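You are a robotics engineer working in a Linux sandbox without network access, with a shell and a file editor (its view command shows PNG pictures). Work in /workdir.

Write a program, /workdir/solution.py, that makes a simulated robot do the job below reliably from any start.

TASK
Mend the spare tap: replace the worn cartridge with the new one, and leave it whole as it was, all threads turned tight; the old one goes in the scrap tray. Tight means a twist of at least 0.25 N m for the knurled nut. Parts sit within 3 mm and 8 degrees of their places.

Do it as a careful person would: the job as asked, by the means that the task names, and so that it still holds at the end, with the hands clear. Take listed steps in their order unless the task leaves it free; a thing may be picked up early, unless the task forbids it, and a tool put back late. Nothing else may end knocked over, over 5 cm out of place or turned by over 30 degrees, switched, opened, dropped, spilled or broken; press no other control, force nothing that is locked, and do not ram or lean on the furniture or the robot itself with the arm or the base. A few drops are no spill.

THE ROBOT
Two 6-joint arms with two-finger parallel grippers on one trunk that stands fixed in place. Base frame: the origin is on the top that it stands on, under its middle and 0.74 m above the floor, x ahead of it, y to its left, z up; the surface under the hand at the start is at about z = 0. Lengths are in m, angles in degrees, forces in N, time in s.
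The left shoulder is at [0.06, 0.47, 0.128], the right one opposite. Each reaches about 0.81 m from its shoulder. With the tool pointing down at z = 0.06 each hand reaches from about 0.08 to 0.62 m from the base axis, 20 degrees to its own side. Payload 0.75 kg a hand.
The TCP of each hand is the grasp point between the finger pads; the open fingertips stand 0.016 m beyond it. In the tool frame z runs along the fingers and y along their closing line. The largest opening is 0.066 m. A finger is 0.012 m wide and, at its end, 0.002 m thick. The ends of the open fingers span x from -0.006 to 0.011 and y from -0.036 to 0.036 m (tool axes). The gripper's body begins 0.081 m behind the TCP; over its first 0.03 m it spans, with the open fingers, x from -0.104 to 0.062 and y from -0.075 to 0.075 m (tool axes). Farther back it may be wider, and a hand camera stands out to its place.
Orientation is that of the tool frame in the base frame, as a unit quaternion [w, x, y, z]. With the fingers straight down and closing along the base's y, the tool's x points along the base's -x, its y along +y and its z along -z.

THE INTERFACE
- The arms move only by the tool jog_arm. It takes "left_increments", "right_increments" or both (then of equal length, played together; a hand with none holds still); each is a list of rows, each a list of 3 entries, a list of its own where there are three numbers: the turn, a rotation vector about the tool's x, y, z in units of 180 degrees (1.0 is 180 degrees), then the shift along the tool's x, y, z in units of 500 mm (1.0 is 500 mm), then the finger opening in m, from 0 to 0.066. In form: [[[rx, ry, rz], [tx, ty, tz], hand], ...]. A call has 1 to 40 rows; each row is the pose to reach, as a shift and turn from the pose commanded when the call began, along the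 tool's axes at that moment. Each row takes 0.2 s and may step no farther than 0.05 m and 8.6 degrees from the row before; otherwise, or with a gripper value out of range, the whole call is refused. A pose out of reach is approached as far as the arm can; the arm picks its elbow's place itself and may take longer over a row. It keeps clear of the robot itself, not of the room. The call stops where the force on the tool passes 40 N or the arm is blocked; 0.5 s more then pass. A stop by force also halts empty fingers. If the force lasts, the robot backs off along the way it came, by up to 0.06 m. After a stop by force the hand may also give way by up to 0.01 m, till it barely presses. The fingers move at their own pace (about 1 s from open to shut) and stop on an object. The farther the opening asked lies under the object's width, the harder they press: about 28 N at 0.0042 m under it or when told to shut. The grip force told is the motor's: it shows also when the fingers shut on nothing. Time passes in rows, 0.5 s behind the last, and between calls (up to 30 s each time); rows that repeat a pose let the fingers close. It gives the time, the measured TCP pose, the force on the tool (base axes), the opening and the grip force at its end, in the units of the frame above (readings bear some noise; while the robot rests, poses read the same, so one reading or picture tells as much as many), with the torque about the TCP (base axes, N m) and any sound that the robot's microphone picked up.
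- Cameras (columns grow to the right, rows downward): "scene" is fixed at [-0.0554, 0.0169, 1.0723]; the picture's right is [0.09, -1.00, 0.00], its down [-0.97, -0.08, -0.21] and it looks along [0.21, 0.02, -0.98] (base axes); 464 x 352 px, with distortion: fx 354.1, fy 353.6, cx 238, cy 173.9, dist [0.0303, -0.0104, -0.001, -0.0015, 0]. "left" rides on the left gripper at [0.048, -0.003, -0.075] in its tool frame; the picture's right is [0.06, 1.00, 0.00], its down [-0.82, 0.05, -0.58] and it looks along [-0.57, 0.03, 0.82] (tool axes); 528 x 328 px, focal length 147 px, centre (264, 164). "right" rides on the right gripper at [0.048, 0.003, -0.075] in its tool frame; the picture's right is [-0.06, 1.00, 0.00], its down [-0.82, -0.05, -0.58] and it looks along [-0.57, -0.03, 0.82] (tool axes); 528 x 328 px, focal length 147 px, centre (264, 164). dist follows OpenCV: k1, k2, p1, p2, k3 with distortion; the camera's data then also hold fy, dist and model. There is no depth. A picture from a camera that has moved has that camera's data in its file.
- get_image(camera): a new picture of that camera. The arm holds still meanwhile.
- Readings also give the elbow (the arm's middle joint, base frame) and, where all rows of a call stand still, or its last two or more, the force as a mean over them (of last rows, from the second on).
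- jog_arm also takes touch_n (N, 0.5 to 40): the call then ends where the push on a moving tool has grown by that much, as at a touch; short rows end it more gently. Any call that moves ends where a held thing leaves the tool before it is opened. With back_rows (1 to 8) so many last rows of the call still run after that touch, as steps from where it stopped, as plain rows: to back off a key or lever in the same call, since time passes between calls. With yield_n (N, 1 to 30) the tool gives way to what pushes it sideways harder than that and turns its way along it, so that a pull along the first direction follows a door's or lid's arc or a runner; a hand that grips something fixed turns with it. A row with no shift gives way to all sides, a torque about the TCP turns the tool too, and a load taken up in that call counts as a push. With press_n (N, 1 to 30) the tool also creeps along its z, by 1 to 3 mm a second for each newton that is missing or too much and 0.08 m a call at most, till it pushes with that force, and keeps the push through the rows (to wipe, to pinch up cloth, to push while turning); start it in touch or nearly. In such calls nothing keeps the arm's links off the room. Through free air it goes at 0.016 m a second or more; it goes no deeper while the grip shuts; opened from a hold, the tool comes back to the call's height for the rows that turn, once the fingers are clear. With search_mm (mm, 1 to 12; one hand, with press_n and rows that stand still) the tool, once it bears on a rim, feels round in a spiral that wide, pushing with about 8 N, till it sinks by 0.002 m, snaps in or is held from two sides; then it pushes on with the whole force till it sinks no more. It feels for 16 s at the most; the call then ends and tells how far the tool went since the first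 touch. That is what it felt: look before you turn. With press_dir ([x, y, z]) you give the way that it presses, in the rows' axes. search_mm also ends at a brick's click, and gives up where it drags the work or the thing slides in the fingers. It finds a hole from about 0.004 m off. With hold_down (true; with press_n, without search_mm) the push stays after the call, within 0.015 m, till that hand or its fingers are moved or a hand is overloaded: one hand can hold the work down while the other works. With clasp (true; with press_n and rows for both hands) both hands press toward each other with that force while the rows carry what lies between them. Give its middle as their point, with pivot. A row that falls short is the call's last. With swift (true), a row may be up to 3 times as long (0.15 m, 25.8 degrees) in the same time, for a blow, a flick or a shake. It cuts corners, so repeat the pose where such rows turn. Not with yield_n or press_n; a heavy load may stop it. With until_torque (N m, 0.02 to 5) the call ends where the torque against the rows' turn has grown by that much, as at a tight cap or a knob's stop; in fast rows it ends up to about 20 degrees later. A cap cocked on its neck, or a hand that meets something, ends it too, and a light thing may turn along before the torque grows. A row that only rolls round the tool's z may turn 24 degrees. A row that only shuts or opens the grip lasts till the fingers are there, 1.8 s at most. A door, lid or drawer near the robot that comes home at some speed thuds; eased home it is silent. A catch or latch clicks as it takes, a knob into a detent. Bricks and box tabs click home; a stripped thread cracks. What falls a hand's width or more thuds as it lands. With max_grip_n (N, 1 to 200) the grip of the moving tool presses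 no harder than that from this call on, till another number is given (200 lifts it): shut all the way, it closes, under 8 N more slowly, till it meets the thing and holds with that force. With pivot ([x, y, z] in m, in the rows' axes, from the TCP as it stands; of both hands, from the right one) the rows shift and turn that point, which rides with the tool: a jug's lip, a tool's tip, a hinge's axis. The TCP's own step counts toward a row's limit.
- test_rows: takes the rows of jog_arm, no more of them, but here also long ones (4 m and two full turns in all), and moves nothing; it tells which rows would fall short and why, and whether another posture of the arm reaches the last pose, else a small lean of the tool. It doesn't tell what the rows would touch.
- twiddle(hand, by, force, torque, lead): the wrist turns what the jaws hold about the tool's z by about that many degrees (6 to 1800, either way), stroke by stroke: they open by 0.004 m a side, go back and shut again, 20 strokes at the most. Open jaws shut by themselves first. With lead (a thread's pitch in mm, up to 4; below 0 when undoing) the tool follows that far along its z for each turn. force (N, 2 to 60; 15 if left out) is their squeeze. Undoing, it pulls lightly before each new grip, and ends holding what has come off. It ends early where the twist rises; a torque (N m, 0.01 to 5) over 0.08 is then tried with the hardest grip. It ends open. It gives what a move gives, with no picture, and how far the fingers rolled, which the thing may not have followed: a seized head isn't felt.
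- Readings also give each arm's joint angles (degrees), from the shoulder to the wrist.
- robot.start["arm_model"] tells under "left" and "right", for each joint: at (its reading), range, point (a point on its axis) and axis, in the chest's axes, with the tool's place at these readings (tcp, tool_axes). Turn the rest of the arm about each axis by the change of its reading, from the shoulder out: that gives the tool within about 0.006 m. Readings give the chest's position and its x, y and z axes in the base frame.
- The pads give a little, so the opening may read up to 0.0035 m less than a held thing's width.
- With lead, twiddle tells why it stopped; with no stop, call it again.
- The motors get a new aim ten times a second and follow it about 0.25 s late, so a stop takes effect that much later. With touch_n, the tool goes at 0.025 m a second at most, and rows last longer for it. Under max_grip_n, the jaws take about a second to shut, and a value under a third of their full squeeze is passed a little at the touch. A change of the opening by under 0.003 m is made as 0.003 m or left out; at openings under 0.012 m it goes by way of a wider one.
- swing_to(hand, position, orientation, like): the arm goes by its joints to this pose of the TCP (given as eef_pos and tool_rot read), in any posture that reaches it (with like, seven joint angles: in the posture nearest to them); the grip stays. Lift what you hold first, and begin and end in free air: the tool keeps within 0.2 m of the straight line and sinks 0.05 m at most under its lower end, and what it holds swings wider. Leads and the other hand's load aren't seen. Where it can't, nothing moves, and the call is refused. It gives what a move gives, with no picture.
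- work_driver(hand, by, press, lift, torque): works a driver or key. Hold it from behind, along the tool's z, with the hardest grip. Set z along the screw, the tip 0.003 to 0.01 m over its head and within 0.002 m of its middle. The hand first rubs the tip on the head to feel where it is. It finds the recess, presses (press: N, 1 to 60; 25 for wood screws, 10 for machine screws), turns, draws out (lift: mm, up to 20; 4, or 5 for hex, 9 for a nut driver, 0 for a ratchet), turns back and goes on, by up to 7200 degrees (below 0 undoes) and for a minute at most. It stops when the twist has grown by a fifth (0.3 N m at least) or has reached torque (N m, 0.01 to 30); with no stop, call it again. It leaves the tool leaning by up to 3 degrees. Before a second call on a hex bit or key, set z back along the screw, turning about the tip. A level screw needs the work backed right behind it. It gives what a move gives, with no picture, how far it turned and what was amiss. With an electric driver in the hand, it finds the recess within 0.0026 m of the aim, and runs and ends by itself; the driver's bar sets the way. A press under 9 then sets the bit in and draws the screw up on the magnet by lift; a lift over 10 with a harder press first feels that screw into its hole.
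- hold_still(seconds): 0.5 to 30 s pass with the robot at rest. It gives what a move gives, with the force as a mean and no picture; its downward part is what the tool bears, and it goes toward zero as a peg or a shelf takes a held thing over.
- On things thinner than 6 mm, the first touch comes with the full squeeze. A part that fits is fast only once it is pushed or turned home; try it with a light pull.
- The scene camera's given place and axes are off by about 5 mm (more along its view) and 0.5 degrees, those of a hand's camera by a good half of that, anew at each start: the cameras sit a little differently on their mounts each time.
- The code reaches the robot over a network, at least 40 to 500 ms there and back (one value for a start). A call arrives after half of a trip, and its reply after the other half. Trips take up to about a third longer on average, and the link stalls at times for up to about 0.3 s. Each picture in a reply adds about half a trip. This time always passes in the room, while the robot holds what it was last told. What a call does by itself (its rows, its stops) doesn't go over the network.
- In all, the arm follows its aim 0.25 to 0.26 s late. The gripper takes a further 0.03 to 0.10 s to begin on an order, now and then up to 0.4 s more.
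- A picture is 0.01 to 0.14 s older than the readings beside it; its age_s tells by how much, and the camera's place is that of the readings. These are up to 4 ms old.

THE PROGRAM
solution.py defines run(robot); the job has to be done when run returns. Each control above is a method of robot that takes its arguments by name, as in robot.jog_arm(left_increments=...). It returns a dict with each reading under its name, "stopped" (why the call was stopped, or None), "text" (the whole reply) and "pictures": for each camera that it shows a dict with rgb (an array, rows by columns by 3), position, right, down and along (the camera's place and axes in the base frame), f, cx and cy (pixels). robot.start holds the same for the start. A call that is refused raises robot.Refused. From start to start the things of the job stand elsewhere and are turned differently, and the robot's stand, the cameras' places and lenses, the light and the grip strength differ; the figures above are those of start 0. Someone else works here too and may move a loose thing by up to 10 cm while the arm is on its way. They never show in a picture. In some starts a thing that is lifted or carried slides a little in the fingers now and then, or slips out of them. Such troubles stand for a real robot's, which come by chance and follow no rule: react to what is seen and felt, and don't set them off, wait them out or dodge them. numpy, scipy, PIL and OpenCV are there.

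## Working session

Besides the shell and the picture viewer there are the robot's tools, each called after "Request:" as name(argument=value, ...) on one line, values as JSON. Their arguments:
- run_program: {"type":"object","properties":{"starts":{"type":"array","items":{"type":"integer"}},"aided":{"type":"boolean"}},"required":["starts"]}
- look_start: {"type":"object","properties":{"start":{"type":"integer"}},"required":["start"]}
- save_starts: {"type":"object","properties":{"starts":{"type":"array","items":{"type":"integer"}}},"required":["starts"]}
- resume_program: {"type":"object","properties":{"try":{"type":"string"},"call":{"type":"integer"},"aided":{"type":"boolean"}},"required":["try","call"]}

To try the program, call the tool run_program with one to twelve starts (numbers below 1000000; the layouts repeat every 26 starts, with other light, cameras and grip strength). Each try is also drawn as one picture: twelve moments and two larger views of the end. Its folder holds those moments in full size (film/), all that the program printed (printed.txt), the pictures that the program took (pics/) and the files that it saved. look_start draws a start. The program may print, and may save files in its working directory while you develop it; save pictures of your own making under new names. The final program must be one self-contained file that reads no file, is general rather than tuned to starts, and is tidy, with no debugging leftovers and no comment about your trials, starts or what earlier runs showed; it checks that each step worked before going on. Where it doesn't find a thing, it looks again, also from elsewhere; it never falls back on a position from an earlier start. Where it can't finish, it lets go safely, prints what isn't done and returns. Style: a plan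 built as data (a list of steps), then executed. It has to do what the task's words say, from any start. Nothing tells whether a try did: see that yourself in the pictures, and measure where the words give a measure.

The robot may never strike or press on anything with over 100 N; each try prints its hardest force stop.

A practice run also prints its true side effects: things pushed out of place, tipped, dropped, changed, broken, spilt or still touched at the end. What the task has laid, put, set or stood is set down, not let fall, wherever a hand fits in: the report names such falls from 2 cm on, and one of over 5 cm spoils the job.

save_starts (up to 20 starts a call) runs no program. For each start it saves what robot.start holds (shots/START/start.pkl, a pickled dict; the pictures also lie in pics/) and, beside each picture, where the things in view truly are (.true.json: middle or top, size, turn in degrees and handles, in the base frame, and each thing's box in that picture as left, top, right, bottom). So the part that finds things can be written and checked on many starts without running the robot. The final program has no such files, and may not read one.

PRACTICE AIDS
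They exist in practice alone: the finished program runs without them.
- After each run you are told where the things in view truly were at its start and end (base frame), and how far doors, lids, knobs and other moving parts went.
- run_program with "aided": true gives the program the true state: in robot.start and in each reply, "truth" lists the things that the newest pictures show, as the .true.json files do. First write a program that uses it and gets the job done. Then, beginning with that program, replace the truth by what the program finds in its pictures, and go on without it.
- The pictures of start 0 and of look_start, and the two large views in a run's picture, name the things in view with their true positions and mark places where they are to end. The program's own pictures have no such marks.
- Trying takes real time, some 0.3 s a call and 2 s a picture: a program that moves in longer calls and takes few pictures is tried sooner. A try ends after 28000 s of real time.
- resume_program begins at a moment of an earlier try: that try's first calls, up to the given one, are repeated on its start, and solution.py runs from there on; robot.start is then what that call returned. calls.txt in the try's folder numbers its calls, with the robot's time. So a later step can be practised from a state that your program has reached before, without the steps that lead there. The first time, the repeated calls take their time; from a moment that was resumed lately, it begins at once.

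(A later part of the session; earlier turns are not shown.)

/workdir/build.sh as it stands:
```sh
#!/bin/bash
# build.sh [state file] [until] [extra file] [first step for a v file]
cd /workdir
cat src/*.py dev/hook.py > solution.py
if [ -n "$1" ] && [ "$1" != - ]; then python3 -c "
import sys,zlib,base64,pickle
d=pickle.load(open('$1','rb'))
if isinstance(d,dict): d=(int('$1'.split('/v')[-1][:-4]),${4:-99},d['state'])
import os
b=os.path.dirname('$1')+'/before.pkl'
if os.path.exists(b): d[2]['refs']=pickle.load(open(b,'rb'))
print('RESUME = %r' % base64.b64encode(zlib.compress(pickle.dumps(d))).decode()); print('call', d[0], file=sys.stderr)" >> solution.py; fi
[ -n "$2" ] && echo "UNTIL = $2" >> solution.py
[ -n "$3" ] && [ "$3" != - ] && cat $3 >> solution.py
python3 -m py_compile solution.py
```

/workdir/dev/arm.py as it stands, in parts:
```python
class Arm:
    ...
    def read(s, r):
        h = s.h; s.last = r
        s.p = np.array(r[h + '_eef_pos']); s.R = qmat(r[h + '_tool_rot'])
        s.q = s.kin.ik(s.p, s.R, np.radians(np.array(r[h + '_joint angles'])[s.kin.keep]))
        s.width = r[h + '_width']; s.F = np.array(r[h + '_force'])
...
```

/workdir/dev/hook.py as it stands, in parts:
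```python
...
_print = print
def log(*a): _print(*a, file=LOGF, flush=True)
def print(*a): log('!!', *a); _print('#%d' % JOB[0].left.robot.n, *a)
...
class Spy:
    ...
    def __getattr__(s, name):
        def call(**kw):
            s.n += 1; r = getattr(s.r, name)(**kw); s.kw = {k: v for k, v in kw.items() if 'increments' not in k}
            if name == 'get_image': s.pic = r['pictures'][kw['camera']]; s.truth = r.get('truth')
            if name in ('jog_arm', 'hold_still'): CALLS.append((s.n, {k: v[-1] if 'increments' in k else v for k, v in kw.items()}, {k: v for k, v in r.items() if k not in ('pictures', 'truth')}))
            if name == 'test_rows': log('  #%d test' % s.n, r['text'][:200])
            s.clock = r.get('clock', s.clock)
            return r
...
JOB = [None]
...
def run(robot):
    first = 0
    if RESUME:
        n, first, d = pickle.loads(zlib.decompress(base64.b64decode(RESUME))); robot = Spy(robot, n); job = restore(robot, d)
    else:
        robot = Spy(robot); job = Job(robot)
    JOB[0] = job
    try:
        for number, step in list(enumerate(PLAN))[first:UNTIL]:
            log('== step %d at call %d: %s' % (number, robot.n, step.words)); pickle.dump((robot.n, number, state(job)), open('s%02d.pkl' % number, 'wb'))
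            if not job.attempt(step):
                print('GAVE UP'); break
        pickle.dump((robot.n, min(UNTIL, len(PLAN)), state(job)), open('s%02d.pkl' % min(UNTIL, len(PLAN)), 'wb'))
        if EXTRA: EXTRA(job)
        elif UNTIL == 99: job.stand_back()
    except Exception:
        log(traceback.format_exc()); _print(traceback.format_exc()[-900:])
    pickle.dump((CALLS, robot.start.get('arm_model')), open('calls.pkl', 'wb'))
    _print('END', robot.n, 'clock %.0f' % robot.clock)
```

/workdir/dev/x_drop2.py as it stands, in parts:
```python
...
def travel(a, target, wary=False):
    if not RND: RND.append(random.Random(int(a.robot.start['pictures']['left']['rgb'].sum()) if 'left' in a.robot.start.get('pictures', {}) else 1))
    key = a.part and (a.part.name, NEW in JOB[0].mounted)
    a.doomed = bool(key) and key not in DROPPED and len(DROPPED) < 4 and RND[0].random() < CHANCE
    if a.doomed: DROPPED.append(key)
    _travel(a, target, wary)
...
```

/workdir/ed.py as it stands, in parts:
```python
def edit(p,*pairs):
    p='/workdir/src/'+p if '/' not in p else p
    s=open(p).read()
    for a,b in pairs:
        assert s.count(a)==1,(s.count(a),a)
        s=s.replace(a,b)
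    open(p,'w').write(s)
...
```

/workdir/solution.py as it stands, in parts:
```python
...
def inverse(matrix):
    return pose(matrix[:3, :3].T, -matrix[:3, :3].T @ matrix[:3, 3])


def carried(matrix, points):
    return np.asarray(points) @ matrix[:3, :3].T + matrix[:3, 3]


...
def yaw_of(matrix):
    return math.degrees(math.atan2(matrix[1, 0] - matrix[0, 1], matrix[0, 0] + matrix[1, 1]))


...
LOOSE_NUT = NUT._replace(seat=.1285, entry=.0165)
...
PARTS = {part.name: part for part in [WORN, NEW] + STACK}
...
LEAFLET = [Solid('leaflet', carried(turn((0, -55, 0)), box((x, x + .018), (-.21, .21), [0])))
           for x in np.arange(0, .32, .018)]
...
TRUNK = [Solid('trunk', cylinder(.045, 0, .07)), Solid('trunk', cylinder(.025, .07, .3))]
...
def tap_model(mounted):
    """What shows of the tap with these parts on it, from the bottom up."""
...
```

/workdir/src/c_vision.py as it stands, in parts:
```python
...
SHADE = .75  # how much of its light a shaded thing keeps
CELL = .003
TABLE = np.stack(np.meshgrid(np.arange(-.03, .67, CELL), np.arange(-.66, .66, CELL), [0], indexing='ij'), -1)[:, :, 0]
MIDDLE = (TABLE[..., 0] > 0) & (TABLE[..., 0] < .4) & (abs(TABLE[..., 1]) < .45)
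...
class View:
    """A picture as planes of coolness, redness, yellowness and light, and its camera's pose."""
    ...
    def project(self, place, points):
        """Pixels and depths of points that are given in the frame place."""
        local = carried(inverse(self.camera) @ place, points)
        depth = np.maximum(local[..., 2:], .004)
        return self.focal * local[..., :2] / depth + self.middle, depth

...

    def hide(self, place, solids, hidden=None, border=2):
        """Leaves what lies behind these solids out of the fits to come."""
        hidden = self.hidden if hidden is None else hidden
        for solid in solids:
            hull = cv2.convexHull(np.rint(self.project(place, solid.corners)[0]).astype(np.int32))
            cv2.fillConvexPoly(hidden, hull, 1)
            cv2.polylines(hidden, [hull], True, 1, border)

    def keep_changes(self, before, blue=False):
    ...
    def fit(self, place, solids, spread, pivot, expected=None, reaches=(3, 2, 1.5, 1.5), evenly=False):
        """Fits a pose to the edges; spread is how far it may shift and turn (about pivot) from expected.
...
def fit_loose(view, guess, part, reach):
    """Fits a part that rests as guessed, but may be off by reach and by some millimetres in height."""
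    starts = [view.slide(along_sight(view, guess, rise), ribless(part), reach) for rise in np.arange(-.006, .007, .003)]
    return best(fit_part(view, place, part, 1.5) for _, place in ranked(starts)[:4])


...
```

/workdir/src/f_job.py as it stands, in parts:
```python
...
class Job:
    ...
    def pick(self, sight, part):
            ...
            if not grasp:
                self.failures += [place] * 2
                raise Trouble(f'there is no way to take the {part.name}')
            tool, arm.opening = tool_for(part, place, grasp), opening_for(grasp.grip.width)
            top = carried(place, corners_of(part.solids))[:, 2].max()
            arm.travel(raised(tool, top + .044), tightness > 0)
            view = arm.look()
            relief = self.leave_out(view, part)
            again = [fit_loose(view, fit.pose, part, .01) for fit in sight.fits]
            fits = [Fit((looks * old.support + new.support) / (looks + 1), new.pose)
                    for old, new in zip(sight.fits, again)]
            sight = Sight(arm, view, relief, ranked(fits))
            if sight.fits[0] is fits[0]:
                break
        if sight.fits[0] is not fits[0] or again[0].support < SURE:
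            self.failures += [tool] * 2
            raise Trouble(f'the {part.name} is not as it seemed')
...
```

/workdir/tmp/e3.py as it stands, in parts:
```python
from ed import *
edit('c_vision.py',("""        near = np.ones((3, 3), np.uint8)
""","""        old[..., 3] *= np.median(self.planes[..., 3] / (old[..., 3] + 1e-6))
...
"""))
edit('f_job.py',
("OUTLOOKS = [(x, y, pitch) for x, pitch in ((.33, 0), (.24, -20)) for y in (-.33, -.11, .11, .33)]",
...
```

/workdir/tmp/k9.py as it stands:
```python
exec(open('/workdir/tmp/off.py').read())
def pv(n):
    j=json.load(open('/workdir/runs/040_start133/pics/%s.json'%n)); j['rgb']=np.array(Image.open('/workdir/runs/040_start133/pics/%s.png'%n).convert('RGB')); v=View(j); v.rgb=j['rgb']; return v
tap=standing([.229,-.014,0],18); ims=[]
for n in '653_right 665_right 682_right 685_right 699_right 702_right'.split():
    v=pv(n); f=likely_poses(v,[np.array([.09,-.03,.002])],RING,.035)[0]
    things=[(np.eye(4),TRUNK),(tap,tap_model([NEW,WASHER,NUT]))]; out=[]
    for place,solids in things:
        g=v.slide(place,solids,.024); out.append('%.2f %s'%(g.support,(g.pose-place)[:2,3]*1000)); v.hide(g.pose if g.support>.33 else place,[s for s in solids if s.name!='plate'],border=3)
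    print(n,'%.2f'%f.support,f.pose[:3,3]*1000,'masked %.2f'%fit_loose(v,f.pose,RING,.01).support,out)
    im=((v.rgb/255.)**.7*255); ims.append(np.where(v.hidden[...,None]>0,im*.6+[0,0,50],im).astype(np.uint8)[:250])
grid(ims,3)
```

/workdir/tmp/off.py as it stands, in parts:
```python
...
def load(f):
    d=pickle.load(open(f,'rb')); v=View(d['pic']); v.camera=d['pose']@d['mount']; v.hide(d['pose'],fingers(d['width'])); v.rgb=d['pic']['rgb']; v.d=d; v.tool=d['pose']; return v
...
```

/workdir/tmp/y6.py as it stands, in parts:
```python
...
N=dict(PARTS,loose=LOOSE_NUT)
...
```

View /workdir/tmp/a.png

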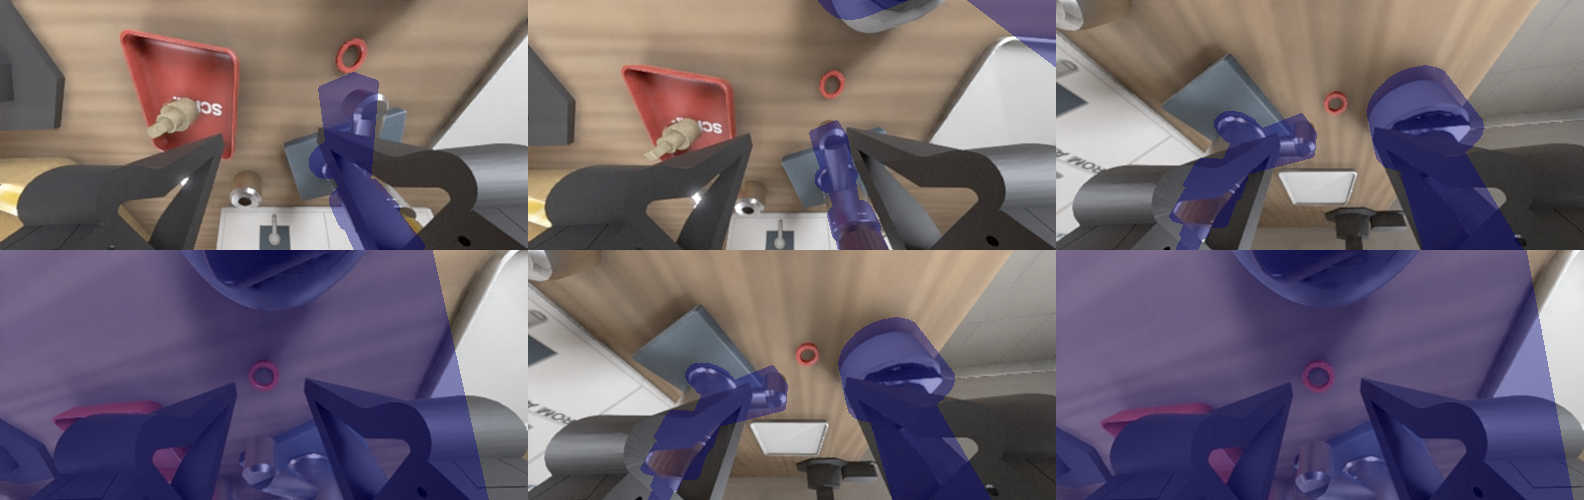

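```bash
cd /workdir; cp solution.py solution_040.py; cat > tmp/e1.py <<'E'
from ed import *
edit('c_vision.py',("np.maximum(local[..., 2:], .004)","np.maximum(local[..., 2:], NEAR)"),
("CELL = .003\n","NEAR = .004  # the least depth in a picture\nCELL = .003\n"),
("""    def hide(self, place""","""    def in_front(self, place, corners):
        \"\"\"The pixels of the corners of as much of a convex solid as lies in front of the camera.\"\"\"
        local = carried(inverse(self.camera) @ place, corners)
        front, behind = local[local[:, 2] > NEAR, None], local[local[:, 2] <= NEAR]
        cuts = front + (behind - front) * (front[..., 2:] - NEAR) / (front - behind)[..., 2:]
        return self.project(self.camera, np.vstack([front[:, 0], cuts.reshape(-1, 3)]))[0]

    def hide(self, place"""),
("""            hull = cv2.convexHull(np.rint(self.project(place, solid.corners)[0]).astype(np.int32))
            cv2.fillConvexPoly(hidden, hull, 1)
            cv2.polylines(hidden, [hull], True, 1, border)
""","""            if len(pixels := self.in_front(place, solid.corners)):
                hull = cv2.convexHull(np.rint(pixels).astype(np.int32))
                cv2.fillConvexPoly(hidden, hull, 1)
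                cv2.polylines(hidden, [hull], True, 1, border)
"""))
edit('f_job.py',("again = [fit_loose(view, fit.pose, part, .01) for fit in sight.fits]","again = [fit_loose(view, fit.pose, part, .016) for fit in sight.fits]"))
E
python3 -c "exec(open('tmp/e1.py').read())"; export OMP_NUM_THREADS=1 OPENBLAS_NUM_THREADS=1; time python3 tmp/k9.py
cat > tmp/k10.py <<'E'
# how the masks change with the clipping, over the pictures of a run
__name__='lib'; exec(open('/workdir/tmp/y6.py').read())
def old(self,place,corners): return self.project(place,corners)[0]
new=View.in_front; out=[]; N=dict(PARTS,loose=LOOSE_NUT)
for f in sorted(glob.glob('/workdir/runs/039_start12[1-5]/v*.pkl'))[::2]:
    v=load(f); st=v.d['state']
    if not st or st['leaflet'] is None: continue
    r=[]
    for name,place,solids in ('trunk',np.eye(4),TRUNK),('tap',st['tap'],tap_model([N[n] for n in st['mounted']])),('leaflet',st['leaflet'],LEAFLET):
        m=[]
        for fn in old,new:
            View.in_front=fn; h=np.zeros_like(v.hidden); v.hide(place,solids,h); m.append(h[:220,100:430]>0)
        out.append((name,(m[0]&~m[1]).mean(),(m[1]&~m[0]).mean(),f[-20:]))
for name in 'trunk','tap','leaflet':
    A=[o for o in out if o[0]==name]; print(name,len(A),'old only >2%%: %d'%sum(a[1]>.02 for a in A),'new only >2%%: %d'%sum(a[2]>.02 for a in A),sorted(A,key=lambda a:-a[1])[:3])
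E
python3 tmp/k10.py
```

```text
653_right 0.82 [104.02 -17.41   0.22] masked 0.84 ['0.00 [ 0.00  0.00]', '0.29 [ 12.18  19.94]']
665_right 0.70 [102.48 -14.97  -2.62] masked 0.71 ['0.00 [ 0.00  0.00]', '0.50 [ 12.83  16.68]']
682_right 0.89 [ 89.06 -29.33  16.88] masked 0.92 ['0.00 [ 0.00  0.00]', '0.41 [  2.09  16.70]']
685_right 0.75 [ 96.36 -17.55  -3.01] masked 0.80 ['0.00 [ 0.00  0.00]', '0.28 [  9.14  20.56]']
699_right 0.87 [ 88.76 -29.18  16.46] masked 0.87 ['0.00 [ 0.00  0.00]', '0.41 [  2.07  17.63]']
702_right 0.84 [ 94.79 -17.33  -0.62] masked 0.87 ['0.00 [ 0.00  0.00]', '0.33 [  9.02  19.33]']
trunk 368 old only >2%: 1 new only >2%: 0 [('trunk', np.float64(1.0), np.float64(0.0), '39_start122/v800.pkl'), ('trunk', np.float64(0.007134986225895317), np.float64(0.0), '39_start122/v741.pkl'), ('trunk', np.float64(0.0003581267217630854), np.float64(0.0), '39_start125/v526.pkl')]
tap 368 old only >2%: 2 new only >2%: 0 [('tap', np.float64(1.0), np.float64(0.0), '9_start123/v1143.pkl'), ('tap', np.float64(0.023966942148760332), np.float64(0.0), '39_start124/v402.pkl'), ('tap', np.float64(5.509641873278237e-05), np.float64(0.0), '9_start123/v1426.pkl')]
leaflet 368 old only >2%: 1 new only >2%: 0 [('leaflet', np.float64(0.023663911845730027), np.float64(0.0), '39_start122/v424.pkl'), ('leaflet', np.float64(0.01716253443526171), np.float64(0.0), '39_start122/v757.pkl'), ('leaflet', np.float64(0.005633608815426998), np.float64(0.0), '39_start123/v638.pkl')]
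real	0m3.478s
user	0m3.362s
sys	0m0.234s
```

View /workdir/tmp/a.png

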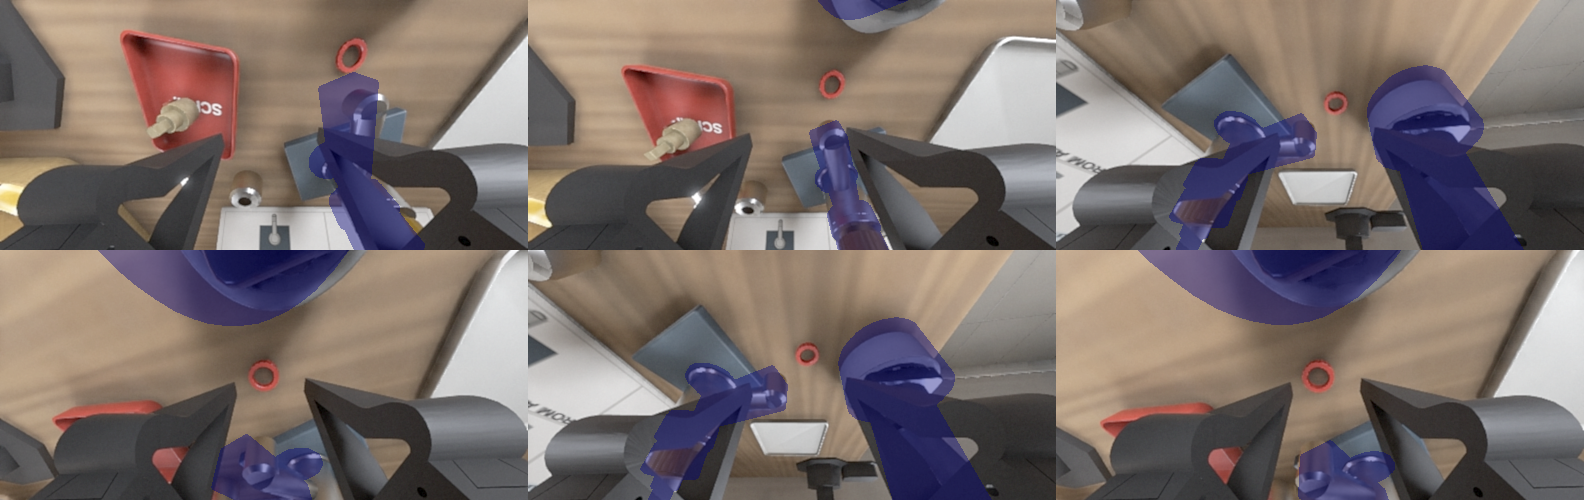

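```bash
cd /workdir; python3 - <<'E'
s=open('dev/hook.py').read()
if 'call cap' not in s:
    s=s.replace("            s.n += 1; r =","            if s.n > 1450: raise RuntimeError('call cap')\n            s.n += 1; r =")
    s=s.replace("log(traceback.format_exc()); _print(traceback.format_exc()[-900:])","log(traceback.format_exc()); _print(traceback.format_exc()[-(30 if robot.n > 1450 else 600):])")
    open('dev/hook.py','w').write(s)
s=open('dev/x_drop2.py').read()
s=s.replace("a.doomed = bool(key) and","plain = bool(key) and math.dist(JOB[0].tap[:2, 3], (.233, .0)) < .016 and abs(yaw_of(JOB[0].tap) - 19) < 4\n    a.doomed = bool(key) and not plain and")
open('dev/x_drop3.py','w').write(s)
E
./build.sh - 99 dev/x_drop3.py; cp -r src src_v041; tail -18 solution.py | head -8
```

```text
CHANCE = .3
DROPPED = []; RND = []
_travel, _play = Arm.travel, Arm.play
def travel(a, target, wary=False):
    if not RND: RND.append(random.Random(int(a.robot.start['pictures']['left']['rgb'].sum()) if 'left' in a.robot.start.get('pictures', {}) else 1))
    key = a.part and (a.part.name, NEW in JOB[0].mounted)
    plain = bool(key) and math.dist(JOB[0].tap[:2, 3], (.233, .0)) < .016 and abs(yaw_of(JOB[0].tap) - 19) < 4
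    a.doomed = bool(key) and not plain and key not in DROPPED and len(DROPPED) < 4 and RND[0].random() < CHANCE
```

Request:
run_program(starts=[133,119,120,142,143,144,145,146,147,148,149,150], aided=true)

```text
start 133: the program ran to its end; ended at 1270 s after 1137 calls; force stops 0; side effects: none; picture: runs/041_start133/film.png
truly, at the start (base frame, m): spare tap middle [0.2, -0.022, 0.067], turned -71.0 degrees; new cartridge middle [0.101, 0.158, 0.041], turned -96.0 degrees; mixer handle middle [0.199, -0.023, 0.177], turned -70.0 degrees; dome cover middle [0.228, -0.013, 0.139], turned -71.0 degrees; scrap tray top [0.139, -0.219, 0.004], turned -101.0 degrees; leaflet middle [0.444, -0.019, 0.133], turned -91.0 degrees; scrap tray middle [0.139, -0.219, 0.013], turned -101.0 degrees; parts tray middle [0.153, 0.213, 0.006], turned -96.0 degrees
truly, at the end (base frame, m): spare tap middle [0.203, -0.023, 0.067], turned -73.0 degrees; new cartridge middle [0.23, -0.016, 0.144], turned -77.0 degrees; thrust washer middle [0.231, -0.015, 0.143], turned -75.0 degrees; mixer handle middle [0.201, -0.022, 0.177], turned -77.0 degrees; knurled nut middle [0.231, -0.015, 0.135], turned -66.0 degrees; dome cover middle [0.231, -0.015, 0.139], turned -9.0 degrees; worn cartridge middle [0.144, -0.235, 0.041], turned -72.0 degrees; scrap tray top [0.139, -0.223, 0.004], turned -101.0 degrees; napkin middle [0.373, -0.533, 0.027], its own corners [[0.411, -0.531, 0.006], [0.45, -0.594, 0.025], [0.287, -0.662, 0.007], [0.294, -0.414, 0.044]], 36% lying open; linen basket middle [0.37, -0.555, 0.033], turned -90.0 degrees; scrap tray middle [0.139, -0.223, 0.013], turned -101.0 degrees; parts tray middle [0.153, 0.213, 0.006], turned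 -96.0 degrees; leaflet middle [0.444, -0.019, 0.133], turned -91.0 degrees
#827 put on the limiter ring: the limiter ring does not go on
#915 put on the dome cover: the fingers met something on their way to the dome cover
#1035 DROP mixer handle [ 300.0 -267.0  164.0]
#1036 put on the mixer handle: the mixer handle has left the fingers
END 1137 clock 1270

start 119: the program ran to its end; ended at 1362 s after 1153 calls; force stops 0; side effects: none; picture: runs/041_start119/film.png
truly, at the start (base frame, m): spare tap middle [0.186, -0.061, 0.067], turned -112.0 degrees; new cartridge middle [0.065, 0.152, 0.041], turned -104.0 degrees; mixer handle middle [0.185, -0.06, 0.177], turned -112.0 degrees; dome cover middle [0.214, -0.072, 0.139], turned -112.0 degrees; scrap tray top [0.174, -0.286, 0.004], turned -95.0 degrees; napkin middle [0.373, -0.583, 0.027], its own corners [[0.411, -0.581, 0.006], [0.45, -0.644, 0.025], [0.287, -0.712, 0.007], [0.294, -0.464, 0.044]], 36% lying open; linen basket middle [0.37, -0.605, 0.033], turned -90.0 degrees; scrap tray middle [0.174, -0.286, 0.013], turned -95.0 degrees
truly, at the end (base frame, m): spare tap middle [0.187, -0.062, 0.067], turned -113.0 degrees; new cartridge middle [0.213, -0.072, 0.144], turned -112.0 degrees; limiter ring middle [0.214, -0.073, 0.152], turned -112.0 degrees; mixer handle middle [0.186, -0.062, 0.177], turned -112.0 degrees; dome cover middle [0.215, -0.073, 0.139], turned -60.0 degrees; worn cartridge middle [0.171, -0.283, 0.041], turned -130.0 degrees; scrap tray top [0.174, -0.286, 0.004], turned -95.0 degrees; scrap tray middle [0.174, -0.286, 0.013], turned -95.0 degrees; napkin middle [0.373, -0.583, 0.027], its own corners [[0.411, -0.581, 0.006], [0.45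, -0.644, 0.025], [0.287, -0.712, 0.007], [0.296, -0.466, 0.045]], 36% lying open; linen basket middle [0.37, -0.605, 0.033], turned -90.0 degrees; parts tray middle [0.124, 0.199, 0.006], turned -104.0 degrees; leaflet middle [0.44, -0.06, 0.133], turned -95.0 degrees
#310 DROP thrust washer [ 304.0 -192.0  242.0]
#311 take off the thrust washer: the thrust washer has left the fingers
#398 DROP worn cartridge [ 212.0 -101.0  245.0]
#399 put the worn cartridge in the scrap tray: the worn cartridge has left the fingers
#482 put the worn cartridge in the scrap tray: the fingers met something on their way to the worn cartridge
#536 put the worn cartridge in the scrap tray: the worn cartridge is not to be seen
#957 DROP dome cover [217.0 -76.0 242.0]
#958 put on the dome cover: the dome cover has left the fingers
END 1153 clock 1362

start 120: the program ran to its end; ended at 1821 s after 1291 calls; force stops 0; side effects: none; picture: runs/041_start120/film.png
truly, at the start (base frame, m): spare tap middle [0.214, -0.001, 0.067], turned -60.0 degrees; new cartridge middle [0.144, 0.182, 0.041], turned -73.0 degrees; mixer handle middle [0.213, -0.002, 0.177], turned -60.0 degrees; dome cover middle [0.239, 0.014, 0.139], turned -60.0 degrees; scrap tray top [0.17, -0.226, 0.004], turned -61.0 degrees; leaflet middle [0.443, -0.007, 0.133], turned -90.0 degrees; scrap tray middle [0.17, -0.226, 0.013], turned -61.0 degrees; parts tray middle [0.17, 0.253, 0.006], turned -73.0 degrees
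truly, at the end (base frame, m): spare tap middle [0.213, -0.001, 0.067], turned -60.0 degrees; mixer handle middle [0.212, -0.001, 0.177], turned -61.0 degrees; dome cover middle [0.239, 0.014, 0.139], turned -53.0 degrees; worn cartridge middle [0.17, -0.223, 0.041], turned -62.0 degrees; scrap tray top [0.17, -0.226, 0.004], turned -61.0 degrees; napkin middle [0.373, -0.533, 0.027], its own corners [[0.411, -0.531, 0.006], [0.45, -0.594, 0.025], [0.287, -0.662, 0.007], [0.294, -0.414, 0.044]], 36% lying open; linen basket middle [0.37, -0.555, 0.033], turned -90.0 degrees; parts tray middle [0.169, 0.254, 0.006], turned -72.0 degrees; scrap tray middle [0.17, -0.226, 0.013], turned -61.0 degrees
#133 DROP dome cover [243.0  18.0 245.0]
#134 take off the dome cover: the dome cover has left the fingers
#337 DROP thrust washer [277.0  94.0 232.0]
#338 take off the thrust washer: the thrust washer has left the fingers
#366 take off the thrust washer: the thrust washer has left the fingers
#628 DROP knurled nut [330.0 154.0 249.0]
#629 put on the knurled nut: the knurled nut has left the fingers
#662 put on the knurled nut: the fingers met something on their way to the limiter ring
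#736 DROP limiter ring [410.0 285.0 248.0]
#737 put on the knurled nut: the limiter ring has left the fingers
#764 put on the knurled nut: there is no way to take the mixer handle
#858 put on the knurled nut: the knurled nut was hemmed in
#1088 put on the limiter ring: the fingers did not get the limiter ring
END 1291 clock 1821

start 142: the program ran to its end; ended at 1817 s after 1268 calls; force stops 0; side effects: none; picture: runs/041_start142/film.png
truly, at the start (base frame, m): spare tap middle [0.142, -0.124, 0.067], turned -92.0 degrees; new cartridge middle [0.094, 0.108, 0.041], turned -105.0 degrees; mixer handle middle [0.141, -0.124, 0.177], turned -92.0 degrees; dome cover middle [0.172, -0.126, 0.139], turned -92.0 degrees; scrap tray top [0.174, -0.319, 0.004], turned -100.0 degrees; scrap tray middle [0.174, -0.319, 0.013], turned -100.0 degrees; leaflet middle [0.457, -0.089, 0.133], turned -92.0 degrees; napkin middle [0.373, -0.633, 0.027], its own corners [[0.411, -0.631, 0.006], [0.45, -0.694, 0.025], [0.287, -0.762, 0.007], [0.294, -0.514, 0.044]], 36% lying open; linen basket middle [0.37, -0.655, 0.033], turned -90.0 degrees
truly, at the end (base frame, m): spare tap middle [0.142, -0.125, 0.067], turned -92.0 degrees; new cartridge middle [0.17, -0.126, 0.144], turned -95.0 degrees; limiter ring middle [0.172, -0.127, 0.152], turned -91.0 degrees; mixer handle middle [0.295, -0.238, 0.015], turned 95.0 degrees; knurled nut middle [0.171, -0.126, 0.135], turned -34.0 degrees; dome cover middle [0.341, -0.371, 0.027], turned -163.0 degrees; worn cartridge middle [0.175, -0.323, 0.041], turned -110.0 degrees; scrap tray top [0.173, -0.325, 0.004], turned -97.0 degrees; scrap tray middle [0.173, -0.325, 0.013], turned -97.0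 degrees; napkin middle [0.373, -0.633, 0.027], its own corners [[0.411, -0.631, 0.006], [0.45, -0.694, 0.025], [0.287, -0.762, 0.007], [0.294, -0.515, 0.044]], 36% lying open; linen basket middle [0.37, -0.655, 0.033], turned -90.0 degrees; parts tray middle [0.154, 0.154, 0.006], turned -105.0 degrees; leaflet middle [0.457, -0.089, 0.133], turned -92.0 degrees
#88 take off the mixer handle: the mixer handle has left the fingers
#168 DROP dome cover [236.0 -88.0 252.0]
#169 take off the dome cover: the dome cover has left the fingers
#819 DROP dome cover [ 285.0 -369.0  243.0]
#820 put on the dome cover: the dome cover has left the fingers
#936 put on the dome cover: the fingers did not get the dome cover
#945 put on the dome cover: the dome cover is not as it seemed
#972 put on the dome cover: the fingers did not get the dome cover
#1030 put on the dome cover: the dome cover is not as it seemed
#1079 put on the dome cover: the left arm did not get to where it was sent
#1130 put on the dome cover: the left arm did not get to where it was sent
#1144 put on the dome cover: the dome cover is not as it seemed
#1193 put on the dome cover: the dome cover is not to be seen
#1205 put on the dome cover: the dome cover is not as it seemed
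#1214 put on the dome cover: the dome cover is not as it seemed
#1266 put on the dome cover: the dome cover is not as it seemed
#1266 GAVE UP
END 1268 clock 1817

start 143: the program ran to its end; ended at 1542 s after 1151 calls; force stops 0; side effects: none; picture: runs/041_start143/film.png
truly, at the start (base frame, m): spare tap middle [0.192, -0.05, 0.067], turned -88.0 degrees; new cartridge middle [0.066, 0.191, 0.041], turned -106.0 degrees; mixer handle middle [0.191, -0.05, 0.177], turned -88.0 degrees; dome cover middle [0.221, -0.049, 0.139], turned -88.0 degrees; scrap tray top [0.149, -0.225, 0.004], turned -79.0 degrees; scrap tray middle [0.149, -0.225, 0.013], turned -79.0 degrees; leaflet middle [0.455, -0.02, 0.133], turned -85.0 degrees; parts tray middle [0.128, 0.236, 0.006], turned -106.0 degrees; napkin middle [0.372, -0.533, 0.027], its own corners [[0.411, -0.531, 0.006], [0.45, -0.594, 0.025], [0.287, -0.662, 0.007], [0.294, -0.414, 0.044]], 36% lying open
truly, at the end (base frame, m): spare tap middle [0.192, -0.05, 0.067], turned -89.0 degrees; new cartridge middle [0.221, -0.049, 0.144], turned -91.0 degrees; mixer handle middle [0.191, -0.049, 0.177], turned -91.0 degrees; knurled nut middle [0.222, -0.049, 0.135], turned 146.0 degrees; dome cover middle [0.222, -0.049, 0.139], turned -88.0 degrees; worn cartridge middle [0.1, -0.208, 0.041], turned -79.0 degrees; scrap tray top [0.106, -0.207, 0.004], turned -87.0 degrees; napkin middle [0.371, -0.551, 0.026], its own corners [[0.411, -0.552, 0.006], [0.448, -0.614, 0.025], [0.283, -0.682, 0.006], [0.294, -0.432, 0.05]], 36% lying open; linen basket middle [0.368, -0.574, 0.033], turned -91.0 degrees; parts tray middle [0.128, 0.236, 0.006], turned -106.0 degrees; scrap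 tray middle [0.106, -0.207, 0.013], turned -87.0 degrees; leaflet middle [0.455, -0.02, 0.133], turned -85.0 degrees
#182 DROP limiter ring [ 310.0 -192.0  240.0]
#183 take off the limiter ring: the limiter ring has left the fingers
#295 DROP knurled nut [ 291.0 -305.0  241.0]
#296 take off the knurled nut: the knurled nut has left the fingers
#324 take off the knurled nut: the fingers met something on their way to the knurled nut
#347 take off the knurled nut: the fingers met something on their way to the knurled nut
#370 take off the knurled nut: the fingers met something on their way to the knurled nut
#391 take off the knurled nut: the fingers met something on their way to the knurled nut
#567 DROP new cartridge [ 64.0 195.0 212.0]
#568 put in the new cartridge: the new cartridge has left the fingers
#845 DROP knurled nut [ 361.0 -412.0   96.0]
#846 put on the knurled nut: the knurled nut has left the fingers
END 1151 clock 1542

start 144: the program ran to its end; ended at 1698 s after 1155 calls; force stops 0; side effects: none; picture: runs/041_start144/film.png
truly, at the start (base frame, m): spare tap middle [0.2, -0.033, 0.067], turned -110.0 degrees; new cartridge middle [0.063, 0.205, 0.041], turned -125.0 degrees; mixer handle middle [0.199, -0.033, 0.177], turned -110.0 degrees; dome cover middle [0.228, -0.043, 0.139], turned -110.0 degrees; scrap tray top [0.126, -0.23, 0.004], turned -66.0 degrees; scrap tray middle [0.126, -0.23, 0.013], turned -66.0 degrees; leaflet middle [0.458, 0.021, 0.133], turned -93.0 degrees; napkin middle [0.373, -0.533, 0.027], its own corners [[0.411, -0.531, 0.006], [0.45, -0.594, 0.025], [0.287, -0.662, 0.007], [0.294, -0.414, 0.044]], 36% lying open; parts tray middle [0.136, 0.228, 0.006], turned -125.0 degrees
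truly, at the end (base frame, m): spare tap middle [0.2, -0.034, 0.067], turned -110.0 degrees; new cartridge middle [0.058, 0.209, 0.041], turned -127.0 degrees; thrust washer middle [0.229, -0.045, 0.156], turned -115.0 degrees; limiter ring middle [0.244, -0.304, 0.004], turned -88.0 degrees; mixer handle middle [0.27, -0.246, 0.012], turned -88.0 degrees; knurled nut middle [0.359, -0.284, 0.013], turned -33.0 degrees; dome cover middle [0.27, -0.186, 0.024], turned -87.0 degrees; worn cartridge middle [0.227, -0.044, 0.144], turned -110.0 degrees; scrap tray top [0.126, -0.23, 0.004], turned -66.0 degrees; napkin middle [0.373, -0.533, 0.027], its own corners [[0.411, -0.531, 0.006], [0.45, -0.594, 0.025], [0.287, -0.662, 0.007], [0.294, -0.414, 0.044]], 36% lying open; linen basket middle [0.37, -0.555, 0.033], turned -90.0 degrees; scrap tray middle [0.126, -0.23, 0.013], turned -66.0 degrees; parts tray middle [0.131, 0.23, 0.006], turned -127.0 degrees; leaflet middle [0.458, 0.021, 0.133], turned -93.0 degrees
#131 DROP dome cover [228.0 -41.0 243.0]
#132 take off the dome cover: the dome cover has left the fingers
#329 DROP thrust washer [228.0 -41.0 246.0]
#330 take off the thrust washer: the thrust washer has left the fingers
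#404 take off the thrust washer: the fingers did not get the thrust washer
#485 take off the thrust washer: the thrust washer is not as it seemed
#551 take off the thrust washer: the thrust washer is not as it seemed
#654 take off the thrust washer: the fingers did not get the thrust washer
#748 take off the thrust washer: the fingers did not get the thrust washer
#839 take off the thrust washer: the fingers met something on their way to the thrust washer
#904 take off the thrust washer: the fingers met something on their way to the thrust washer
#926 take off the thrust washer: the fingers met something on their way to the thrust washer
#1017 take off the thrust washer: the fingers did not get the thrust washer
#1071 take off the thrust washer: the thrust washer is not as it seemed
#1153 take off the thrust washer: there is no way to take the thrust washer
#1153 GAVE UP
END 1155 clock 1698

start 145: the program ran to its end; ended at 1346 s after 991 calls; force stops 0; side effects: none; picture: runs/041_start145/film.png
truly, at the start (base frame, m): spare tap middle [0.186, -0.061, 0.067], turned -112.0 degrees; new cartridge middle [0.065, 0.152, 0.041], turned -104.0 degrees; mixer handle middle [0.185, -0.06, 0.177], turned -112.0 degrees; dome cover middle [0.214, -0.072, 0.139], turned -112.0 degrees; scrap tray top [0.174, -0.286, 0.004], turned -95.0 degrees; napkin middle [0.373, -0.583, 0.027], its own corners [[0.411, -0.581, 0.006], [0.45, -0.644, 0.025], [0.287, -0.712, 0.007], [0.294, -0.464, 0.044]], 36% lying open; scrap tray middle [0.174, -0.286, 0.013], turned -95.0 degrees; linen basket middle [0.37, -0.605, 0.033], turned -90.0 degrees; leaflet middle [0.44, -0.06, 0.133], turned -95.0 degrees
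truly, at the end (base frame, m): spare tap middle [0.187, -0.061, 0.067], turned -112.0 degrees; new cartridge middle [0.213, -0.071, 0.144], turned -112.0 degrees; limiter ring middle [0.214, -0.072, 0.152], turned -111.0 degrees; mixer handle middle [0.186, -0.061, 0.177], turned -112.0 degrees; knurled nut middle [0.214, -0.072, 0.135], turned -53.0 degrees; dome cover middle [0.214, -0.072, 0.139], turned -112.0 degrees; worn cartridge middle [0.169, -0.289, 0.041], turned -124.0 degrees; scrap tray top [0.172, -0.286, 0.004], turned -96.0 degrees; scrap tray middle [0.172, -0.286, 0.013], turned -96.0 degrees; napkin middle [0.373, -0.583, 0.027], its own corners [[0.411, -0.581, 0.006], [0.45, -0.644, 0.025], [0.287, -0.712, 0.007], [0.294, -0.464, 0.044]], 36% lying open; linen basket middle [0.37, -0.605, 0.033], turned -90.0 degrees; parts tray middle [0.123, 0.204, 0.006], turned -103.0 degrees; leaflet middle [0.44, -0.06, 0.133], turned -95.0 degrees
#417 DROP new cartridge [136.0  44.0 253.0]
#418 put in the new cartridge: the new cartridge has left the fingers
#579 DROP thrust washer [ 319.0 -415.0  179.0]
#580 put on the thrust washer: the thrust washer has left the fingers
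#661 DROP knurled nut [ 386.0 -367.0  214.0]
#662 put on the knurled nut: the knurled nut has left the fingers
#935 DROP mixer handle [ 318.0 -350.0  138.0]
#936 put on the mixer handle: the mixer handle has left the fingers
END 991 clock 1346

start 146: the program ran to its end; ended at 1641 s after 1249 calls; force stops 0; side effects: none; picture: runs/041_start146/film.png
truly, at the start (base frame, m): spare tap middle [0.214, -0.001, 0.067], turned -60.0 degrees; new cartridge middle [0.144, 0.182, 0.041], turned -73.0 degrees; mixer handle middle [0.213, -0.002, 0.177], turned -60.0 degrees; dome cover middle [0.239, 0.014, 0.139], turned -60.0 degrees; scrap tray top [0.17, -0.226, 0.004], turned -61.0 degrees; leaflet middle [0.443, -0.007, 0.133], turned -90.0 degrees; scrap tray middle [0.17, -0.226, 0.013], turned -61.0 degrees; parts tray middle [0.17, 0.253, 0.006], turned -73.0 degrees
truly, at the end (base frame, m): spare tap middle [0.21, 0.001, 0.067], turned -63.0 degrees; mixer handle middle [0.209, 0.001, 0.177], turned -65.0 degrees; dome cover middle [0.236, 0.014, 0.139], turned 117.0 degrees; worn cartridge middle [0.17, -0.227, 0.041], turned -62.0 degrees; scrap tray top [0.17, -0.226, 0.004], turned -61.0 degrees; napkin middle [0.372, -0.533, 0.027], its own corners [[0.411, -0.531, 0.006], [0.45, -0.594, 0.025], [0.287, -0.662, 0.007], [0.294, -0.414, 0.044]], 36% lying open; linen basket middle [0.37, -0.555, 0.033], turned -90.0 degrees; parts tray middle [0.169, 0.253, 0.006], turned -73.0 degrees; scrap tray middle [0.17, -0.226, 0.013], turned -61.0 degrees
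#182 DROP limiter ring [275.0  62.0 233.0]
#183 take off the limiter ring: the limiter ring has left the fingers
#208 take off the limiter ring: the limiter ring has left the fingers
#304 take off the limiter ring: the limiter ring was hemmed in
#654 DROP thrust washer [322.0 172.0 246.0]
#655 put on the thrust washer: the thrust washer has left the fingers
#681 put on the thrust washer: the fingers did not get the thrust washer
#733 put on the thrust washer: the thrust washer was hemmed in
#898 put on the knurled nut: the knurled nut was hemmed in
END 1249 clock 1640

start 147: the program ran to its end; ended at 1250 s after 1101 calls; force stops 0; side effects: none; picture: runs/041_start147/film.png
truly, at the start (base frame, m): spare tap middle [0.172, -0.018, 0.067], turned -104.0 degrees; new cartridge middle [0.12, 0.144, 0.041], turned -79.0 degrees; mixer handle middle [0.171, -0.017, 0.177], turned -104.0 degrees; dome cover middle [0.201, -0.025, 0.139], turned -104.0 degrees; scrap tray top [0.121, -0.231, 0.004], turned -101.0 degrees; scrap tray middle [0.121, -0.231, 0.013], turned -101.0 degrees; leaflet middle [0.442, 0.011, 0.133], turned -104.0 degrees; parts tray middle [0.154, 0.211, 0.006], turned -79.0 degrees; napkin middle [0.373, -0.533, 0.027], its own corners [[0.411, -0.531, 0.006], [0.45, -0.594, 0.025], [0.287, -0.662, 0.007], [0.294, -0.414, 0.044]], 36% lying open
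truly, at the end (base frame, m): spare tap middle [0.173, -0.018, 0.067], turned -105.0 degrees; new cartridge middle [0.2, -0.026, 0.144], turned -105.0 degrees; mixer handle middle [0.172, -0.018, 0.177], turned -105.0 degrees; knurled nut middle [0.202, -0.026, 0.135], turned -48.0 degrees; dome cover middle [0.202, -0.026, 0.139], turned -75.0 degrees; worn cartridge middle [0.126, -0.246, 0.041], turned -106.0 degrees; scrap tray top [0.121, -0.231, 0.004], turned -101.0 degrees; napkin middle [0.373, -0.533, 0.027], its own corners [[0.411, -0.531, 0.006], [0.45, -0.594, 0.025], [0.287, -0.662, 0.007], [0.294, -0.414, 0.044]], 36% lying open; linen basket middle [0.37, -0.555, 0.033], turned -90.0 degrees; parts tray middle [0.152, 0.209, 0.006], turned -78.0 degrees; scrap tray middle [0.121, -0.231, 0.013], turned -101.0 degrees; leaflet middle [0.442, 0.011, 0.133], turned -104.0 degrees
#89 DROP mixer handle [205.0 -16.0 245.0]
#90 take off the mixer handle: the mixer handle has left the fingers
#302 DROP knurled nut [213.0 -67.0 240.0]
#303 take off the knurled nut: the knurled nut has left the fingers
#373 DROP thrust washer [ 311.0 -212.0  235.0]
#374 take off the thrust washer: the thrust washer has left the fingers
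#606 DROP knurled nut [ 235.0 -290.0  122.0]
#607 put on the knurled nut: the knurled nut has left the fingers
#857 put on the limiter ring: the limiter ring does not go on
END 1101 clock 1250

start 148: the program ran to its end; ended at 1960 s after 1451 calls; force stops 0; side effects: none; picture: runs/041_start148/film.png
truly, at the start (base frame, m): spare tap middle [0.154, -0.036, 0.067], turned -88.0 degrees; new cartridge middle [0.078, 0.166, 0.041], turned -113.0 degrees; mixer handle middle [0.153, -0.036, 0.177], turned -88.0 degrees; dome cover middle [0.183, -0.035, 0.139], turned -88.0 degrees; scrap tray top [0.137, -0.245, 0.004], turned -90.0 degrees; leaflet middle [0.442, -0.056, 0.133], turned -101.0 degrees; scrap tray middle [0.137, -0.245, 0.013], turned -90.0 degrees; parts tray middle [0.144, 0.203, 0.006], turned -113.0 degrees
truly, at the end (base frame, m): spare tap middle [0.154, -0.036, 0.067], turned -88.0 degrees; new cartridge middle [0.182, -0.034, 0.144], turned -89.0 degrees; limiter ring middle [0.183, -0.035, 0.152], turned 37.0 degrees; mixer handle middle [0.255, -0.348, 0.012], turned -83.0 degrees; knurled nut middle [0.183, -0.035, 0.135], turned -32.0 degrees; dome cover middle [0.498, -0.458, 0.024], turned 175.0 degrees; worn cartridge middle [0.131, -0.268, 0.041], turned -104.0 degrees; scrap tray top [0.137, -0.245, 0.004], turned -90.0 degrees; napkin middle [0.372, -0.584, 0.026], its own corners [[0.411, -0.583, 0.006], [0.45, -0.645, 0.025], [0.286, -0.713, 0.007], [0.292, -0.466, 0.046]], 36% lying open; scrap tray middle [0.137, -0.245, 0.013], turned -90.0 degrees; linen basket middle [0.37, -0.606, 0.033], turned -90.0 degrees; parts tray middle [0.144, 0.203, 0.006], turned -113.0 degrees; leaflet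 middle [0.442, -0.056, 0.133], turned -101.0 degrees
#83 DROP mixer handle [211.0 -74.0 239.0]
#84 take off the mixer handle: the mixer handle has left the fingers
#660 DROP limiter ring [ 231.0 -176.0  245.0]
#661 put on the limiter ring: the limiter ring has left the fingers
#692 DROP dome cover [ 250.0 -173.0  161.0]
#693 put on the limiter ring: the dome cover has left the fingers
#773 put on the limiter ring: the fingers did not get the limiter ring
#851 put on the limiter ring: the fingers did not get the limiter ring
#1013 put on the dome cover: the dome cover has left the fingers
#1098 put on the dome cover: the fingers did not get the dome cover
#1179 put on the dome cover: the fingers did not get the dome cover
#1255 put on the dome cover: the fingers did not get the dome cover
#1340 put on the dome cover: the fingers did not get the dome cover
#1429 put on the dome cover: the fingers did not get the dome cover
^^^^^^
RuntimeError: call cap

END 1451 clock 1960

start 149: the program ran to its end; ended at 1251 s after 970 calls; force stops 0; side effects: none; picture: runs/041_start149/film.png
truly, at the start (base frame, m): spare tap middle [0.155, -0.127, 0.067], turned -99.0 degrees; new cartridge middle [0.115, 0.088, 0.041], turned -94.0 degrees; mixer handle middle [0.154, -0.127, 0.177], turned -99.0 degrees; dome cover middle [0.184, -0.132, 0.139], turned -99.0 degrees; scrap tray top [0.136, -0.318, 0.004], turned -129.0 degrees; scrap tray middle [0.136, -0.318, 0.013], turned -129.0 degrees; napkin middle [0.373, -0.633, 0.027], its own corners [[0.411, -0.631, 0.006], [0.45, -0.694, 0.025], [0.287, -0.762, 0.007], [0.294, -0.514, 0.044]], 36% lying open; linen basket middle [0.37, -0.655, 0.033], turned -90.0 degrees; leaflet middle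 [0.444, -0.079, 0.133], turned -81.0 degrees
truly, at the end (base frame, m): spare tap middle [0.155, -0.127, 0.067], turned -99.0 degrees; new cartridge middle [0.183, -0.131, 0.144], turned -101.0 degrees; mixer handle middle [0.154, -0.126, 0.177], turned -101.0 degrees; knurled nut middle [0.184, -0.132, 0.135], turned -59.0 degrees; dome cover middle [0.184, -0.132, 0.139], turned -173.0 degrees; worn cartridge middle [0.14, -0.307, 0.041], turned -105.0 degrees; scrap tray top [0.136, -0.318, 0.004], turned -129.0 degrees; scrap tray middle [0.136, -0.318, 0.013], turned -129.0 degrees; napkin middle [0.373, -0.633, 0.027], its own corners [[0.411, -0.631, 0.006], [0.45, -0.694, 0.025], [0.287, -0.762, 0.007], [0.294, -0.514, 0.044]], 36% lying open; linen basket middle [0.37, -0.655, 0.033], turned -90.0 degrees; leaflet middle [0.444, -0.079, 0.133], turned -81.0 degrees; parts tray middle [0.165, 0.145, 0.006], turned -94.0 degrees
#135 DROP dome cover [ 187.0 -128.0  240.0]
#136 take off the dome cover: the dome cover has left the fingers
#296 DROP knurled nut [ 185.0 -127.0  242.0]
#297 take off the knurled nut: the knurled nut has left the fingers
#770 DROP dome cover [ 337.0 -340.0  150.0]
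#771 put on the dome cover: the dome cover has left the fingers
END 970 clock 1251

start 150: the program ran to its end; ended at 1801 s after 1244 calls; force stops 0; side effects: none; picture: runs/041_start150/film.png
truly, at the start (base frame, m): spare tap middle [0.209, -0.012, 0.067], turned -115.0 degrees; new cartridge middle [0.074, 0.166, 0.041], turned -91.0 degrees; mixer handle middle [0.208, -0.011, 0.177], turned -115.0 degrees; dome cover middle [0.236, -0.024, 0.139], turned -115.0 degrees; scrap tray top [0.133, -0.225, 0.004], turned -118.0 degrees; scrap tray middle [0.133, -0.225, 0.013], turned -118.0 degrees; leaflet middle [0.45, -0.029, 0.133], turned -89.0 degrees; napkin middle [0.372, -0.533, 0.027], its own corners [[0.411, -0.531, 0.006], [0.45, -0.594, 0.025], [0.287, -0.662, 0.007], [0.294, -0.414, 0.044]], 36% lying open; parts tray middle [0.122, 0.225, 0.006], turned -91.0 degrees
truly, at the end (base frame, m): spare tap middle [0.209, -0.012, 0.067], turned -115.0 degrees; new cartridge middle [0.235, -0.024, 0.144], turned -114.0 degrees; thrust washer middle [0.235, -0.024, 0.143], turned 54.0 degrees; mixer handle middle [0.208, -0.011, 0.177], turned -114.0 degrees; dome cover middle [0.236, -0.024, 0.139], turned -85.0 degrees; worn cartridge middle [0.127, -0.224, 0.041], turned -111.0 degrees; scrap tray top [0.133, -0.225, 0.004], turned -118.0 degrees; napkin middle [0.37, -0.551, 0.026], its own corners [[0.409, -0.553, 0.006], [0.446, -0.616, 0.025], [0.279, -0.679, 0.006], [0.298, -0.429, 0.044]], 36% lying open; linen basket middle [0.366, -0.574, 0.033], turned -93.0 degrees; scrap tray middle [0.133, -0.225, 0.013], turned -118.0 degrees; parts tray middle [0.122, 0.225, 0.006], turned -91.0 degrees; leaflet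 middle [0.451, -0.028, 0.133], turned -89.0 degrees
#181 DROP limiter ring [ 240.0 -279.0  239.0]
#182 take off the limiter ring: the limiter ring has left the fingers
#293 DROP knurled nut [ 282.0 -138.0  237.0]
#294 take off the knurled nut: the knurled nut has left the fingers
#521 DROP thrust washer [198.0 -52.0 246.0]
#522 put on the thrust washer: the thrust washer has left the fingers
#715 DROP limiter ring [240.0 -79.0 246.0]
#716 put on the limiter ring: the limiter ring has left the fingers
#768 put on the limiter ring: the limiter ring was hemmed in
#874 put on the limiter ring: the fingers did not get the limiter ring
END 1244 clock 1801
```

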